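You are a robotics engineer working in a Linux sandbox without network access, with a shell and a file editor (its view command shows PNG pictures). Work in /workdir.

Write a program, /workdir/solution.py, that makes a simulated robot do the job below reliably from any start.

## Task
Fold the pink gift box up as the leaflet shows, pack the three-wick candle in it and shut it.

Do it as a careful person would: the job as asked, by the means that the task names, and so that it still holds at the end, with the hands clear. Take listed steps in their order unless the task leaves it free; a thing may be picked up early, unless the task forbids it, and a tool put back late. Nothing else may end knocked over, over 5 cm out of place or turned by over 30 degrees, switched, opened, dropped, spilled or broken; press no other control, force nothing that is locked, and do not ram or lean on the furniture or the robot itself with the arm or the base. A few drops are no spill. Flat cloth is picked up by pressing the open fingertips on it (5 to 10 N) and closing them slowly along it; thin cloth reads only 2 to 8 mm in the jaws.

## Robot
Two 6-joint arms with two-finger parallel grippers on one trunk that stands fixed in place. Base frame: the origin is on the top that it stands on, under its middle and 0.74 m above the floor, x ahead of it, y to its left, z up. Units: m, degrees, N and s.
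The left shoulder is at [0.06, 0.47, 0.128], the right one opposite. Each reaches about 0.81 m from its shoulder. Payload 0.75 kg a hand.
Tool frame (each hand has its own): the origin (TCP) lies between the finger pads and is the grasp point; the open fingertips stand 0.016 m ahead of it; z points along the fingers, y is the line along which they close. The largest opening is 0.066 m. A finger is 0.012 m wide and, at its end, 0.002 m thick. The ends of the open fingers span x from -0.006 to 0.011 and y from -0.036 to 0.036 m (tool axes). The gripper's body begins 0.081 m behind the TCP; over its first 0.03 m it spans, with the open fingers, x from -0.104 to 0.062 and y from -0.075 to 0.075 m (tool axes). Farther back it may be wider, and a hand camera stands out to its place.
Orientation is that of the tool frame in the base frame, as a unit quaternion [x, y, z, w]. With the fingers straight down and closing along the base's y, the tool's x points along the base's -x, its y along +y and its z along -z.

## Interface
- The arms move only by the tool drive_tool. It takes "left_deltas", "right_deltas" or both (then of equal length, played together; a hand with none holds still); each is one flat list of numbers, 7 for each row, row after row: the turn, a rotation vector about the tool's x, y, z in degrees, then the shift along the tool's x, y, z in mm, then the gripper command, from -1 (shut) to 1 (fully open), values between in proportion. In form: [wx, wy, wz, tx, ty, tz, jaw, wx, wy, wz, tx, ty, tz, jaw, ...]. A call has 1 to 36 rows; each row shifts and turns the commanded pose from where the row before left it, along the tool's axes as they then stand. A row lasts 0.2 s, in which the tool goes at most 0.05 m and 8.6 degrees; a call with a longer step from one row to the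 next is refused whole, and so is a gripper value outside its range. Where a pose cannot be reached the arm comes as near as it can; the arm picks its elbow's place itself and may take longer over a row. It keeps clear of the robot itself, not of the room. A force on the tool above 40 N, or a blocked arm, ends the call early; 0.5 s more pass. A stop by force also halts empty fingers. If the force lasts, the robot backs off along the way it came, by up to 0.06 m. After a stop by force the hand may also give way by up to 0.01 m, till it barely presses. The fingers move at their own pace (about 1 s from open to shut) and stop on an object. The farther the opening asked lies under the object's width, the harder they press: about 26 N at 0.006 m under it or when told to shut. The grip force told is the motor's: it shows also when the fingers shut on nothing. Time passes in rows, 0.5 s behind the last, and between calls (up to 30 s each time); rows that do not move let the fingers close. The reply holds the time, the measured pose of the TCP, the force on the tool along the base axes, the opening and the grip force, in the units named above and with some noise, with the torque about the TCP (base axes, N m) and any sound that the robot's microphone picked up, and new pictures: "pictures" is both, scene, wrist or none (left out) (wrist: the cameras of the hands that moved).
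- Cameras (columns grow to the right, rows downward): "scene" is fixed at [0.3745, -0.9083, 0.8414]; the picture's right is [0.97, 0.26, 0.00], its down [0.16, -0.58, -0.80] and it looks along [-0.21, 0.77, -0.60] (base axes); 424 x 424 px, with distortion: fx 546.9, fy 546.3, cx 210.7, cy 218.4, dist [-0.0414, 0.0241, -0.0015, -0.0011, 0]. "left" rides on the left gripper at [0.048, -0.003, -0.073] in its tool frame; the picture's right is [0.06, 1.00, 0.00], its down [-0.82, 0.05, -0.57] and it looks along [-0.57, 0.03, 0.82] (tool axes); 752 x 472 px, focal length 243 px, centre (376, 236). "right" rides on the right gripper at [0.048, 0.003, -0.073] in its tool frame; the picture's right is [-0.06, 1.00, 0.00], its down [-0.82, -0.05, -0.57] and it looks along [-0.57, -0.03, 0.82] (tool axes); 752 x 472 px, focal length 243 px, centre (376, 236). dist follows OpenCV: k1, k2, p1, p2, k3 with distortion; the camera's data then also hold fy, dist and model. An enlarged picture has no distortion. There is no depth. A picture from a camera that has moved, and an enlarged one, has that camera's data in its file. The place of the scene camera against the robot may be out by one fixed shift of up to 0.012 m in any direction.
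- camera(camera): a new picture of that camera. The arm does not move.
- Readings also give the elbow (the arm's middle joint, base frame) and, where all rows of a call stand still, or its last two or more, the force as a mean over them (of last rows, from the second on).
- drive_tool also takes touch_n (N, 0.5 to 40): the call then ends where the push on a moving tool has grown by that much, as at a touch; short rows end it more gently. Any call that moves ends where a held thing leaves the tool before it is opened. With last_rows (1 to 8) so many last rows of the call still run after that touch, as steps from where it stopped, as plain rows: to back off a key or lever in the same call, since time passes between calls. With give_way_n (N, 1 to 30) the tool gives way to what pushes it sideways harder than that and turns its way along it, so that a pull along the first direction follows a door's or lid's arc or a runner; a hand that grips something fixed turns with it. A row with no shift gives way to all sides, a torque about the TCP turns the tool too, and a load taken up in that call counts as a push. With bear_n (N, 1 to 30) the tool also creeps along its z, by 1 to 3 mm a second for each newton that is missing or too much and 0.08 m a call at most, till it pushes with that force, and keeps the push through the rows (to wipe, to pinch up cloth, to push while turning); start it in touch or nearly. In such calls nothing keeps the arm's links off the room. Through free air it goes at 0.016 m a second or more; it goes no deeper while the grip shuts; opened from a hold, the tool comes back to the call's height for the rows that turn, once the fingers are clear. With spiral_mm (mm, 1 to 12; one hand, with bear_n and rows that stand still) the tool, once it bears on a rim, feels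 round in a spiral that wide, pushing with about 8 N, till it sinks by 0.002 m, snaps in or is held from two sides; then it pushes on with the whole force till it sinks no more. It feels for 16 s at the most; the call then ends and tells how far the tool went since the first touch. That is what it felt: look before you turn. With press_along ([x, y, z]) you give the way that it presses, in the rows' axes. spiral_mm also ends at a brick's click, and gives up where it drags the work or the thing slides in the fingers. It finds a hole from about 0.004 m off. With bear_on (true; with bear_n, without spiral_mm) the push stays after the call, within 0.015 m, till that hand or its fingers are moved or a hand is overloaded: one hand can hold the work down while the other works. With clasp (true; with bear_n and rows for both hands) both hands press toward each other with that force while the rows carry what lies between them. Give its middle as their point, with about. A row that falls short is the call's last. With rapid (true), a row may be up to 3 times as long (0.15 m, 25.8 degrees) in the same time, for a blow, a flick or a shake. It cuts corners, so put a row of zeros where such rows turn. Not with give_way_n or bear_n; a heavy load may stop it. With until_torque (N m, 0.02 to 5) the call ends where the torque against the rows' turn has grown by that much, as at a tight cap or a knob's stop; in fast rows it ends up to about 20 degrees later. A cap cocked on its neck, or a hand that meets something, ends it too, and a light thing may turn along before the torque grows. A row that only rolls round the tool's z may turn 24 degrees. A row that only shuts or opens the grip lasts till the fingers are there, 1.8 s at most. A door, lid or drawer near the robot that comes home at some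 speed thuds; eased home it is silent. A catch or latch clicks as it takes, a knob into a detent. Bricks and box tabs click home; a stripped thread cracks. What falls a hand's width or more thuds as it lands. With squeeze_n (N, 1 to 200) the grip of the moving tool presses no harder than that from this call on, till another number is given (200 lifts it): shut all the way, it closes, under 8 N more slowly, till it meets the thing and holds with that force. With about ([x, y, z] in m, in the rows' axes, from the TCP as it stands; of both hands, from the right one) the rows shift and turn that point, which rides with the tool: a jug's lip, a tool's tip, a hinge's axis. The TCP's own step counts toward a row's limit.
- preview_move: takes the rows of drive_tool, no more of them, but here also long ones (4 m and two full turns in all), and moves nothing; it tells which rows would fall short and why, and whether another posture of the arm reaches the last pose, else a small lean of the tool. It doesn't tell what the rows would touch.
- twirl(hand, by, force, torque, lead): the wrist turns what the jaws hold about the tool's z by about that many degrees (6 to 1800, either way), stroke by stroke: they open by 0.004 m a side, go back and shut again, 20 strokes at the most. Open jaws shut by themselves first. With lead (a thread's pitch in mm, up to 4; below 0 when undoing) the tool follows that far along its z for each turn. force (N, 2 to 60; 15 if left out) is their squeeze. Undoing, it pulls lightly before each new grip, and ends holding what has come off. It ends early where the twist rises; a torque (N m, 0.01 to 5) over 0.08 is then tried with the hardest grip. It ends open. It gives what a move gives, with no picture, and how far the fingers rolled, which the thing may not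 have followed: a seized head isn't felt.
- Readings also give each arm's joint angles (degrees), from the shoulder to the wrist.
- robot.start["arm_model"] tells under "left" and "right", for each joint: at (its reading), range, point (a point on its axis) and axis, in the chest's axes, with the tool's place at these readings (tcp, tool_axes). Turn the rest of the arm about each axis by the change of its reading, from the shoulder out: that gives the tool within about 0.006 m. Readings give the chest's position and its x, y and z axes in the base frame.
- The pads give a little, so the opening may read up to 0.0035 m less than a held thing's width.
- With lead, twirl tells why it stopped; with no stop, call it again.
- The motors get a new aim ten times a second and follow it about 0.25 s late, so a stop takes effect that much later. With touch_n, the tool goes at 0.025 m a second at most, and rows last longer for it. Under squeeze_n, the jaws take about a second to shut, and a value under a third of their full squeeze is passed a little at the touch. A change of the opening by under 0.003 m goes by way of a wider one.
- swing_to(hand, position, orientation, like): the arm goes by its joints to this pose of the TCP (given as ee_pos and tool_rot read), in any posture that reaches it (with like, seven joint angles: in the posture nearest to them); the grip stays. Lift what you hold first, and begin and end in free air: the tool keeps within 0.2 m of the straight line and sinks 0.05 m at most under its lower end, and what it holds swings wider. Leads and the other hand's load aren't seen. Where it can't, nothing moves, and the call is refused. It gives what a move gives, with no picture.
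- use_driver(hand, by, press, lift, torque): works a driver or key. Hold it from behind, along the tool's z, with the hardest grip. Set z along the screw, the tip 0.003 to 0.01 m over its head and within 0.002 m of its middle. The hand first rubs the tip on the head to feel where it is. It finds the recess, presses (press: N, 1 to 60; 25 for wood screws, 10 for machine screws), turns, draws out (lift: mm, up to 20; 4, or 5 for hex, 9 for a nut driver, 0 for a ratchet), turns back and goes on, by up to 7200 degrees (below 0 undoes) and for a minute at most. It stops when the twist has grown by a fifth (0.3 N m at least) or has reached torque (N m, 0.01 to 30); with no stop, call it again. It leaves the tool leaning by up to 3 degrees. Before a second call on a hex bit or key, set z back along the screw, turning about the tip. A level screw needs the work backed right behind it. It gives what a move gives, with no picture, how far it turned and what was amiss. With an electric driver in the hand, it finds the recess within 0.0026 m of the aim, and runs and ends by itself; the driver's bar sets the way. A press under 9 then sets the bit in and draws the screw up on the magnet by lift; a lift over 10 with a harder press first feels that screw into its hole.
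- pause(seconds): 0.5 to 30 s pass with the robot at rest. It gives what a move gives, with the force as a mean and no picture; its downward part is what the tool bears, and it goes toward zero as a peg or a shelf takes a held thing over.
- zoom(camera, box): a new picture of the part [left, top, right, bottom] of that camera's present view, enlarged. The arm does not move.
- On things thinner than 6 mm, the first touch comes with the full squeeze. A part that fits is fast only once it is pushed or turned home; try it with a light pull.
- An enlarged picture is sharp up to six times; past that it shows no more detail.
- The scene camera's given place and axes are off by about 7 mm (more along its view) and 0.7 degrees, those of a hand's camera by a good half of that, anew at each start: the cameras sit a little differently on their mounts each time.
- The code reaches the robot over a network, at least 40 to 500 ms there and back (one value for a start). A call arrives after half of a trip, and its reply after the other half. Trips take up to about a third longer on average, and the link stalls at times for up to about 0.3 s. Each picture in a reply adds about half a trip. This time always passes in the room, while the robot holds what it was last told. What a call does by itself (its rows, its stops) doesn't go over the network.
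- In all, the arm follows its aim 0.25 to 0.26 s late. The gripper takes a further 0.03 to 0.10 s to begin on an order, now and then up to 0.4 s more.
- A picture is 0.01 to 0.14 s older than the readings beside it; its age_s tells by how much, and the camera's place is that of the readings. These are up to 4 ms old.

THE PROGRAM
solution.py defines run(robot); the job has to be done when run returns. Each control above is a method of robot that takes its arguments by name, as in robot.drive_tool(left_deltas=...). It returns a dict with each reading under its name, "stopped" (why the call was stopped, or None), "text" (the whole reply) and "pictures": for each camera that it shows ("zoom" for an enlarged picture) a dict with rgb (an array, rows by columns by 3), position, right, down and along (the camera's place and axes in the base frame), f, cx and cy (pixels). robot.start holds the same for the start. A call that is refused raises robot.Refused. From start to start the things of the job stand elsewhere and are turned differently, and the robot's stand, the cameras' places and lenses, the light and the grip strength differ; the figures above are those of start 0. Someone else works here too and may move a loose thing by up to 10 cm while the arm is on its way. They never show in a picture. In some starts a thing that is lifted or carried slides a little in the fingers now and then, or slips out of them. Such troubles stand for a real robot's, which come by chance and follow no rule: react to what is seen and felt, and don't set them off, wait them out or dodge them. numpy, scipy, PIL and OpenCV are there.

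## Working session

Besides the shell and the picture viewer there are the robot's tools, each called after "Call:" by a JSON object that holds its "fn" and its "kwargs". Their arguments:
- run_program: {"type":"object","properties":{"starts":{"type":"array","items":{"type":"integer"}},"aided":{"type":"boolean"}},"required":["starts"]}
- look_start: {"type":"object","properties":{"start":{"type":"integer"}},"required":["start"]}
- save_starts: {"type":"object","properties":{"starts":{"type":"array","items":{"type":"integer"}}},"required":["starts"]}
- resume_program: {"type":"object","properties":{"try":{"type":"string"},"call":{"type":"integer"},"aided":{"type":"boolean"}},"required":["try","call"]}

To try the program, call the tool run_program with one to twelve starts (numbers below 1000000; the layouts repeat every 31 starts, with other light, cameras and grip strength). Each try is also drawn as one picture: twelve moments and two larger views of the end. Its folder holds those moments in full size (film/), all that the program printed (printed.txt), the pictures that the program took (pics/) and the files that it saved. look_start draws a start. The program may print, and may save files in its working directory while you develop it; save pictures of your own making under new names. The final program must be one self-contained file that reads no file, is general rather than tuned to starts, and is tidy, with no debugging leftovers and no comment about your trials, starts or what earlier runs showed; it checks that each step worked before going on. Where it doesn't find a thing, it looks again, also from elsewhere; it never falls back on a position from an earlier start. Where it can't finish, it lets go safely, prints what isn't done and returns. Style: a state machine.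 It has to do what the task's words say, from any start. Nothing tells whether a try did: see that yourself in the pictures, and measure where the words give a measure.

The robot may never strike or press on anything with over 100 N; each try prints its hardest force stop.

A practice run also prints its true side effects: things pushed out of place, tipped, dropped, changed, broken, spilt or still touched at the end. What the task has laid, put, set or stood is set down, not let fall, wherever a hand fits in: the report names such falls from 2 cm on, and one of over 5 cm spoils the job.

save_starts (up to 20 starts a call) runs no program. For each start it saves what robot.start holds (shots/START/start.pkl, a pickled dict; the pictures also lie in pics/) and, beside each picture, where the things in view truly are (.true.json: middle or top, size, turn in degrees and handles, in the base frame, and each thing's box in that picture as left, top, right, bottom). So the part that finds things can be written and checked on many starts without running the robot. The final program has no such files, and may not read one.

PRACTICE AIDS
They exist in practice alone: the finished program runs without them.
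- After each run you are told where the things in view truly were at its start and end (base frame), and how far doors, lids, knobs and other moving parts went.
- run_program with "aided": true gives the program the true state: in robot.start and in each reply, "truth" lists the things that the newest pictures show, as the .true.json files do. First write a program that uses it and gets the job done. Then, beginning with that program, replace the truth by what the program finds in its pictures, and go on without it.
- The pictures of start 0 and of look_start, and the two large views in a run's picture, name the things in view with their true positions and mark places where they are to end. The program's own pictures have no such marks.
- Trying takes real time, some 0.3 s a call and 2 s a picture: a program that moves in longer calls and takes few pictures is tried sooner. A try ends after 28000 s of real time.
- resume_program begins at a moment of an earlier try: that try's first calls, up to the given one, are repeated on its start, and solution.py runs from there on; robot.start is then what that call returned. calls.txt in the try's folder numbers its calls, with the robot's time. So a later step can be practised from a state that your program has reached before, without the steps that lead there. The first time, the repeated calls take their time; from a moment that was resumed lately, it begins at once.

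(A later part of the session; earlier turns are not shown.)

```bash
cd /workdir/dev; cat mot.py geo.py c29.py
```

```text
import numpy as np, cv2, pickle
from scipy.spatial.transform import Rotation as Rot
from scipy.optimize import least_squares
from scipy.ndimage import map_coordinates
np.set_printoptions(precision=1,suppress=True,linewidth=170)
L,R='left','right'; HANDS=(L,R); SIDE={L:1,R:-1}; OTHER={L:R,R:L}; TAG={L:'L',R:'R'}
rad,deg=np.radians,np.degrees
def sin(a): return np.sin(rad(a))
def cos(a): return np.cos(rad(a))
_log=None
def log(*a):
    global _log
    if _log is None: _log=open('log.txt','w')
    print(*a,file=_log,flush=True)
def unit(v):
    v=np.asarray(v,float); return v/np.linalg.norm(v)
def rv(v): return cv2.Rodrigues(np.asarray(v,float))[0]
def rotvec(M): return Rot.from_matrix(M).as_rotvec()
def Rx(a): return rv([a,0,0])
def Ry(a): return rv([0,a,0])
def Rz(a): return rv([0,0,a])
def pose(M=np.eye(3),p=(0,0,0)):
    T=np.eye(4);T[:3,:3]=M;T[:3,3]=p;return T
def place(x,y,turn): return pose(Rz(rad(turn)),(x,y,0))
def inv(T): return pose(T[:3,:3].T,-T[:3,:3].T@T[:3,3])
def app(T,P): return np.asarray(P,float)@T[:3,:3].T+T[:3,3]
def framex(z,x):
    z=unit(z); x=np.asarray(x,float); x=unit(x-z*(x@z)); return np.column_stack([x,np.cross(z,x),z])
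TOOL=np.array([[0,0,1.],[0,1,0],[-1,0,0]]); TIP=np.array([4.5,0,16])
SH={h:np.array([60,470.*SIDE[h],128]) for h in HANDS}
def fk(h,q,full=False):
    M=Rz(q[0])@Ry(q[1]); e=SH[h]+M@[60,0,300]; M=M@Ry(q[2]-np.pi/2); w=e+M@[300,0,0]
    M=M@Rx(q[3])@Ry(q[4])@Rx(q[5]); T=pose(M@TOOL,w+M@[200,0,0])
    return (T,e,w) if full else T
def canon(h,a):
    s=-SIDE[h]; return rad([s*a[0],a[1],a[3],s*a[4],a[5],s*a[6]])
LO=rad([-175,-104,2,-175,-105,-175]);HI=rad([175,70,178,175,126,175])
def ik(h,T,near=None,bent=0):
    M=T[:3,:3]; w=T[:3,3]-200*M[:,2]-SH[h]; hd=np.arctan2(w[1],w[0]); r=np.hypot(w[0],w[1]); U=np.hypot(60,300); a0=np.arctan2(60,300); d=min(np.hypot(r,w[2]),U+299.9)
    sh=np.arctan2(r,w[2])-np.arccos((U*U+d*d-9e4)/(2*U*d))-a0
    el=np.pi-np.arccos((U*U+9e4-d*d)/(2*U*300))+a0
    M=(Rz(hd)@Ry(sh+el-np.pi/2)).T@M@TOOL.T; out=[]
    for s in(1,-1):
        out.append(np.array([hd,sh,el,np.arctan2(s*M[1,0],-s*M[2,0]),s*np.arccos(np.clip(M[0,0],-1,1)),np.arctan2(s*M[0,1],s*M[0,2])]))
    if bent: return out[bent<0]
    return min(out,key=lambda q:abs(q[3])) if near is None else min(out,key=lambda q:abs(q-near).sum())
BAND=rad([[-.2,-1.7,-.8,-.2,-.2,-.25],[.2,-.15,.3,.2,.3,.2]]); K=np.array([43,265,227,10.4,37,10.4])
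def jac(h,q):
    T=fk(h,q); J=[]
    for d in np.eye(6):
        D=(fk(h,q+1e-5*d)-T)*1e5; W=D[:3,:3]@T[:3,:3].T; J.append([*app(D,TIP),W[2,1],W[0,2],W[1,0]])
    return np.array(J).T/1000
def lean(u,v,cam=180):
    "wrist leans by u degrees to the front and v degrees outward; the hand's camera faces azimuth cam"
    return framex([-np.tan(rad(u)),-np.tan(rad(v)),-1],[cos(cam),sin(cam),0])
def slant(az,tilt,roll=0):
    "wrist leans by tilt toward azimuth az; at roll 0 the jaws are level and the hand's camera faces that way too"
    return Rz(rad(az))@Ry(rad(tilt))@np.diag([1.,-1,-1])@Rz(rad(roll))
MIRROR=np.diag([1.,-1,1])
class Aim:
    def __init__(s,p,M,gap,f=(0,0,0),m=(0,0,0)): s.m=np.array(m,float); s.p=np.array(p,float); s.M=M; s.gap=gap; s.f=np.array(f,float)
    def T(s): return pose(s.M,s.p-s.M@TIP)
    def but(s,**kw): return Aim(**{**vars(s),**kw})
    def by(s,*d): return s.but(p=s.p+d)
    def toward(s,o,t): return Aim(s.p+(o.p-s.p)*t,s.M@rv(rotvec(s.M.T@o.M)*t),s.gap+(o.gap-s.gap)*t,s.f+(o.f-s.f)*t,s.m+(o.m-s.m)*t)
    def mirrored(s,h): return s if h==L else Aim(MIRROR@s.p,MIRROR@s.M@MIRROR,s.gap,MIRROR@s.f,-MIRROR@s.m)
    def into(s,F): return Aim(app(F,s.p),F[:3,:3]@s.M,s.gap,F[:3,:3]@s.f,F[:3,:3]@s.m)
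NAMES={'front wall':'front','back wall':'back','lid':'lid','tuck flap':'tuck'}
for a,b in(('right','L'),('left','R')):
    for c,d in(('front ear','fear'),('back ear','bear'),('lid wing','wing'),('outer wall','outer'),('wall top','top'),('inner wall','inner')): NAMES[a+' '+c]=d+b
class Rig:
    def __init__(s,robot):
        s.robot=robot; s.r=dict(robot.start); s.F=np.eye(4); s.ang={}; s.n=0
        s.dq={h:np.zeros(6) for h in HANDS}; s.sh={h:np.zeros(3) for h in HANDS}
        s.cmd={}; s.aim={}; s.qaim={}; s.lead={}; s.band={h:BAND.copy() for h in HANDS}
    def sync(s,h):
        T=s.true(h); s.cmd[h]=s.read(h); s.qaim[h]=s.q(h); s.lead[h]=np.full(6,.5)
        s.aim[h]=Aim(app(T,TIP),T[:3,:3],s.aim[h].gap if h in s.aim else min(66,s.r[h+'_opening']*1000))
    def read(s,h): return pose(Rot.from_quat(s.r[h+'_tool_rot']).as_matrix(),np.array(s.r[h+'_ee_pos'])*1000)
    def q(s,h): return ik(h,s.read(h),canon(h,s.r[h+'_joint angles']))
    def true(s,h): return pose(p=s.sh[h])@fk(h,s.q(h)+s.dq[h])
    def joints(s,h,a): return ik(h,pose(p=-s.sh[h])@a.T(),s.qaim[h]+s.dq[h])-s.dq[h]
    def call(s,name,**kw):
        r=getattr(s.robot,name)(**kw); s.r={**s.r,'stopped':None,**r}; s.n+=1
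        for h in HANDS:
            if np.linalg.norm(r.get(h+'_ft_force',0))>26: log(f'  #{s.n} F',h[0],np.round(r[h+'_ft_force']))
        for t in r.get('truth',[]):
            k=t['name'].replace('pink gift box ','')
            if k in NAMES: s.ang[NAMES[k]]=t['now']
            elif k=='pink gift box': s.box=t
            elif 'candle' in k: s.candle=t
        return r
    def swing(s,h,a,bent=0):
        a=a.mirrored(h).into(s.F); s.qaim[h]=ik(h,a.T(),bent=bent); q=s.joints(h,a); C=fk(h,q); k=-SIDE[h]; d=deg(q)
        s.call('swing_to',hand=h,like=[float(x) for x in(k*d[0],d[1],0,d[2],k*d[3],d[4],k*d[5])],position=list(C[:3,3]/1000),orientation=list(Rot.from_matrix(C[:3,:3]).as_quat()))
        s.cmd[h]=C; s.qaim[h]=q; s.lead[h][:]=.5; s.aim[h]=a.but(gap=s.aim[h].gap); s.snap()
    def play(s,ways,**kw):
        n=max(len(w) for w in ways.values()); ways={h:w+[w[-1]]*(n-len(w)) for h,w in ways.items()}
        pic=kw.pop('pictures',None); free=kw.pop('free',False); run={h:np.zeros(6) for h in ways}; rows={h:[] for h in ways}
        for i in range(n):
            D={}
            for h,w in ways.items():
                a=w[i]; q=s.joints(h,a); d=q-s.qaim[h]; s.lead[h]=np.clip(s.lead[h]+d/rad(.12),0,1)
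                if a.f[2]<-4.5: s.lead[h][1:3]=jac(h,q)[2,1:3]<0
                run[h]=np.where(d*run[h]<0,0,run[h])+d; s.qaim[h]=q; s.aim[h]=a; lo,hi=s.band[h]
                C=fk(h,q+lo+(hi-lo)*s.lead[h]+jac(h,q).T@np.r_[a.f,a.m]/K); D[h]=inv(s.cmd[h])@C; s.cmd[h]=C
            k=int(max(max(np.linalg.norm(T[:3,3])/48,deg(np.linalg.norm(rotvec(T[:3,:3])))/8.4) for T in D.values()))+1
            for h,T in D.items():
                w=rotvec(T[:3,:3])/k; rows[h]+=[[*deg(w),*rv(-w*j)@T[:3,3]/k,np.clip(s.aim[h].gap/33-1,-1,1)] for j in range(k)]
        n=len(rows[h])
        for i in range(0,n,36):
            args={h+'_deltas':[float(x) for row in rows[h][i:i+36] for x in row] for h in ways}
            if pic and i+36>=n: args['pictures']=pic
            r=s.call('drive_tool',**args,**kw)
            if 'lick' in r['text'] or 'ound' in r['text']: log('SOUND',[l for l in r['text'].split('\n') if 'lick' in l or 'ound' in l])
            if r['stopped']:
                log('STOPPED',s.n,r['stopped'][:200])
                for h in ways: s.sync(h)
                s.snap(); return False
        for h in ways if free else ():
            e=np.clip(s.qaim[h]-s.q(h),-rad(.6),rad(.6))
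            for j in np.flatnonzero(abs(run[h])>rad(1)): s.band[h][int(run[h][j]>0),j]+=.4*e[j]
        s.snap(); return True
    def move(s,h,*aims,**kw):
        "through free air, easing in at the end"
        w=s.path(h,aims,30,7); A=w[-2] if len(w)>1 else s.aim[h]
        return s.play({h:w[:-1]+[A.toward(w[-1],t) for t in(.6,.9,1)]},free=True,**kw)
    def touch(s,h,a,deepest=7):
        "goes down from the aim till the fingertip stands; gives how far above the aim that was"
        z=0
        while True:
            s.go(h,a.by(0,0,z).but(f=(0,0,-5)),step=4); now=s.tip(h)[2]-a.p[2]
            if now>z-1.2 or now<-deepest: return now
            z=now
    def path(s,h,aims,step=25,turn=6):
        A=s.aim[h]; out=[]
        for B in aims:
            B=B.mirrored(h).into(s.F)
            n=int(np.ceil(max(1,np.linalg.norm(B.f-A.f)/2,np.linalg.norm(B.p-A.p)/step,abs(B.gap-A.gap)/max(step/2,5),deg(np.linalg.norm(rotvec(A.M.T@B.M)))/turn)))
            out+=[A.toward(B,k/n) for k in range(1,n+1)]; A=B
        return out
    def go(s,h,*aims,step=25,turn=6,**kw): return s.play({h:s.path(h,aims,step,turn)},**kw)
    def work(s,h,*aims,step=8,turn=4,**kw):
        "moves one hand while the other, which holds the card down, takes up its push"
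        w=s.path(h,aims,step,turn); o=s.aim[OTHER[h]]; held=[]
        for a in w:
            f=-.8*a.f*[1,1,0]; held.append(o.but(f=[*f[:2],o.f[2]],m=[0,0,np.cross(a.p-o.p,f)[2]]))
        return s.play({h:w,OTHER[h]:held},**kw)
    def ride(s,h,a,F,step=14,turn=4,**kw):
        "slides the box, which the hand holds at the aim a, to the frame F"
        F0=s.F; A=s.now(h); w=rotvec(F0[:3,:3].T@F[:3,:3]); n=int(max(np.linalg.norm(F[:3,3]-F0[:3,3])/step,deg(abs(w[2]))/turn,len(s.path(h,[a],step,turn))))+1; s.F=F
        return s.play({h:[A.toward(a,t).mirrored(h).into(pose(F0[:3,:3]@rv(w*t),F0[:3,3]+t*(F[:3,3]-F0[:3,3]))) for t in np.linspace(0,1,n+1)[1:]]},**kw)
    def both(s,left,right,step=25,turn=6,**kw): return s.play({L:s.path(L,left,step,turn),R:s.path(R,right,step,turn)},**kw)
    def now(s,h): return s.aim[h].into(inv(s.F)).mirrored(h)
    def tip(s,h): return app(inv(s.F)@s.true(h),TIP)*[1,SIDE[h],1]
    def frame(s):
        b=s.box; s.F=pose(Rz(rad(b['yaw']-90)),[b['centre'][0]*1000,b['centre'][1]*1000,0])
    def show(s,h,tag='',only=None):
        p=s.tip(h); b=s.box; d=app(inv(s.F),np.array(b['centre'])*1000)
        log(f"#{s.n} {tag} {h[0]}",p.round(0).astype(int),'e',p-s.now(h).p,f"g{s.r[h+'_opening']*1000:.0f}",' '.join(f'{k}{v:.0f}' for k,v in s.ang.items() if abs(v)>.9 and(only is None or any(o in k for o in only.split()))),
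            f"|{d[0]:.0f},{d[1]:.0f},{d[2]:.0f} y{b['yaw']-90-deg(np.arctan2(s.F[1,0],s.F[0,0])):.0f} t{b['tilt']}")
    def zoomat(g,P,half):
        if not hasattr(g,'scene'): g.scene=g.robot.start['pictures'].get('scene') or g.call('camera',camera='scene')['pictures']['scene']
        pic=g.scene; d=app(g.F,P)/1000-pic['position']; z=d@pic['along']; u=pic['cx']+pic['f']*(d@pic['right'])/z; v=pic['cy']+pic['f']*(d@pic['down'])/z
        h=min(half/1000*pic['f']/z,211);u=np.clip(u,h,423-h);v=np.clip(v,h,423-h)
        return g.call('zoom',camera='scene',box=[int(u-h),int(v-h),int(u+h),int(v+h)])['pictures']['zoom']
    def expect(s,**ang):
        if 'Fake' in type(s.robot).__name__: s.robot.expect(s,ang); s.ang.update(ang)
    def snap(s):
        if 'Fake' in type(s.robot).__name__: return
        d={k:v for k,v in vars(s).items() if k not in('robot','r','scene')}; d['aim']={h:vars(a) for h,a in s.aim.items()}; d['qs']={h:s.q(h) for h in HANDS}
        with open('snaps.pkl','ab') as f: pickle.dump(d,f)
def resume(robot):
    import base64
    g=Rig(robot); d=pickle.loads(base64.b64decode(STATE)); d['aim']={h:Aim(**a) for h,a in d['aim'].items()}; vars(g).update(d)
    if 'Fake' in type(robot).__name__:
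        robot.n=g.n; robot.ang=dict(g.ang); robot.q=dict(g.qaim); BOX[:]=g.box['centre']; YAW[0]=g.box['yaw']
    return g
def force(g,h):
    "force that the hand exerts, from the soft joints' give, in the box frame"
    q=g.q(h); c=ik(h,g.cmd[h],q); t=K*(c-q-g.band[h].mean(0)); J=jac(h,q)[:3]; W=np.diag(1/(K*(g.band[h][1]-g.band[h][0])))
    return (g.F[:3,:3].T@np.linalg.lstsq(W@J.T,W@t,rcond=None)[0])*[1,SIDE[h],1]
# name: parent, a point of the hinge, the way the flat panel points from it, outline of the flat panel
def _panels():
    notch=[(106,11),(101,9.5),(97.5,6),(96,0),(97.5,-6),(101,-9.5),(106,-11)]
    tuck=[(-211.7,73.3),(-236,73.3),(-244,71.5),(-251.5,66.5),(-256,60),(-258,52)]
    P={'base':(None,(0,0),(1,0),[(54,88.3),(-54,88.3),(-54,-88.3),(54,-88.3)]),
       'front':('base',(54,0),(1,0),[(54,-85.3),(106,-85.3),*notch[::-1],(106,85.3),(54,85.3)]),
       'back':('base',(-54,0),(-1,0),[(-54,85.3),(-107,85.3),(-107,-85.3),(-54,-85.3)]),
       'lid':('back',(-107,0),(-1,0),[(-107,77),(-211.7,77),(-211.7,-77),(-107,-77)]),
       'tuck':('lid',(-211.7,0),(-1,0),tuck+[(u,-v) for u,v in tuck[::-1]])}
    ear=[(56.5,85),(103.8,85),(102.3,109),(88.3,134),(60,134),(56.5,130.5)]
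    for s,n in((1,'L'),(-1,'R')):
        side={'fear':('front',85,ear),'bear':('back',85,[(-u,v) for u,v in ear[::-1]]),
              'wing':('lid',77,[(-109.5,77),(-110.5,85),(-114,92),(-120,99),(-128,106),(-140,114),(-153,121.3),(-189,121.3),(-204.5,77)]),
              'outer':('base',88.3,[(55,88.3),(55,141.3),(-55,141.3),(-55,88.3)]),
              'top':('outer'+n,141.3,[(50.5,141.3),(50.5,148.1),(-50.5,148.1),(-50.5,141.3)]),
              'inner':('top'+n,148.1,[(50.5,148.1),(48,198),(-48,198),(-50.5,148.1)])}
        for k,(parent,v0,line) in side.items(): P[k+n]=(parent,(0,v0*s),(0,s),[(u,v*s) for u,v in line[::s]])
    return P
PANELS=_panels(); HINGES=list(PANELS)[1:]
def folded(angles):
    T={'base':np.eye(4)}
    for k in HINGES:
        parent,h,d,_=PANELS[k]; h=np.array([*h,1.5]); R=rv(np.array([d[1],-d[0],0])*rad(angles.get(k,0)))
        T[k]=T[parent]@pose(R,h-R@h)
    return T
CAL29=[([0.0221934,0.01799,-0.0202644,-0.0236154,0.0730581,0.0086813],[7.465,0.997,1.294]),([-0.00007,-0.004422,0.004529,-0.00003,-0.004572,-0.015071],[-1.74,1.378,-1.357])]
HOME=Aim((230,220,150),lean(0,15),66)
def setup(robot):
    g=Rig(robot)
    for h,(a,b) in zip(HANDS,CAL29): g.dq[h]=np.array(a); g.sh[h]=np.array(b); g.sync(h)
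    for h in HANDS: g.swing(h,HOME)
    g.call('camera',camera='scene'); g.frame()
    return g
```

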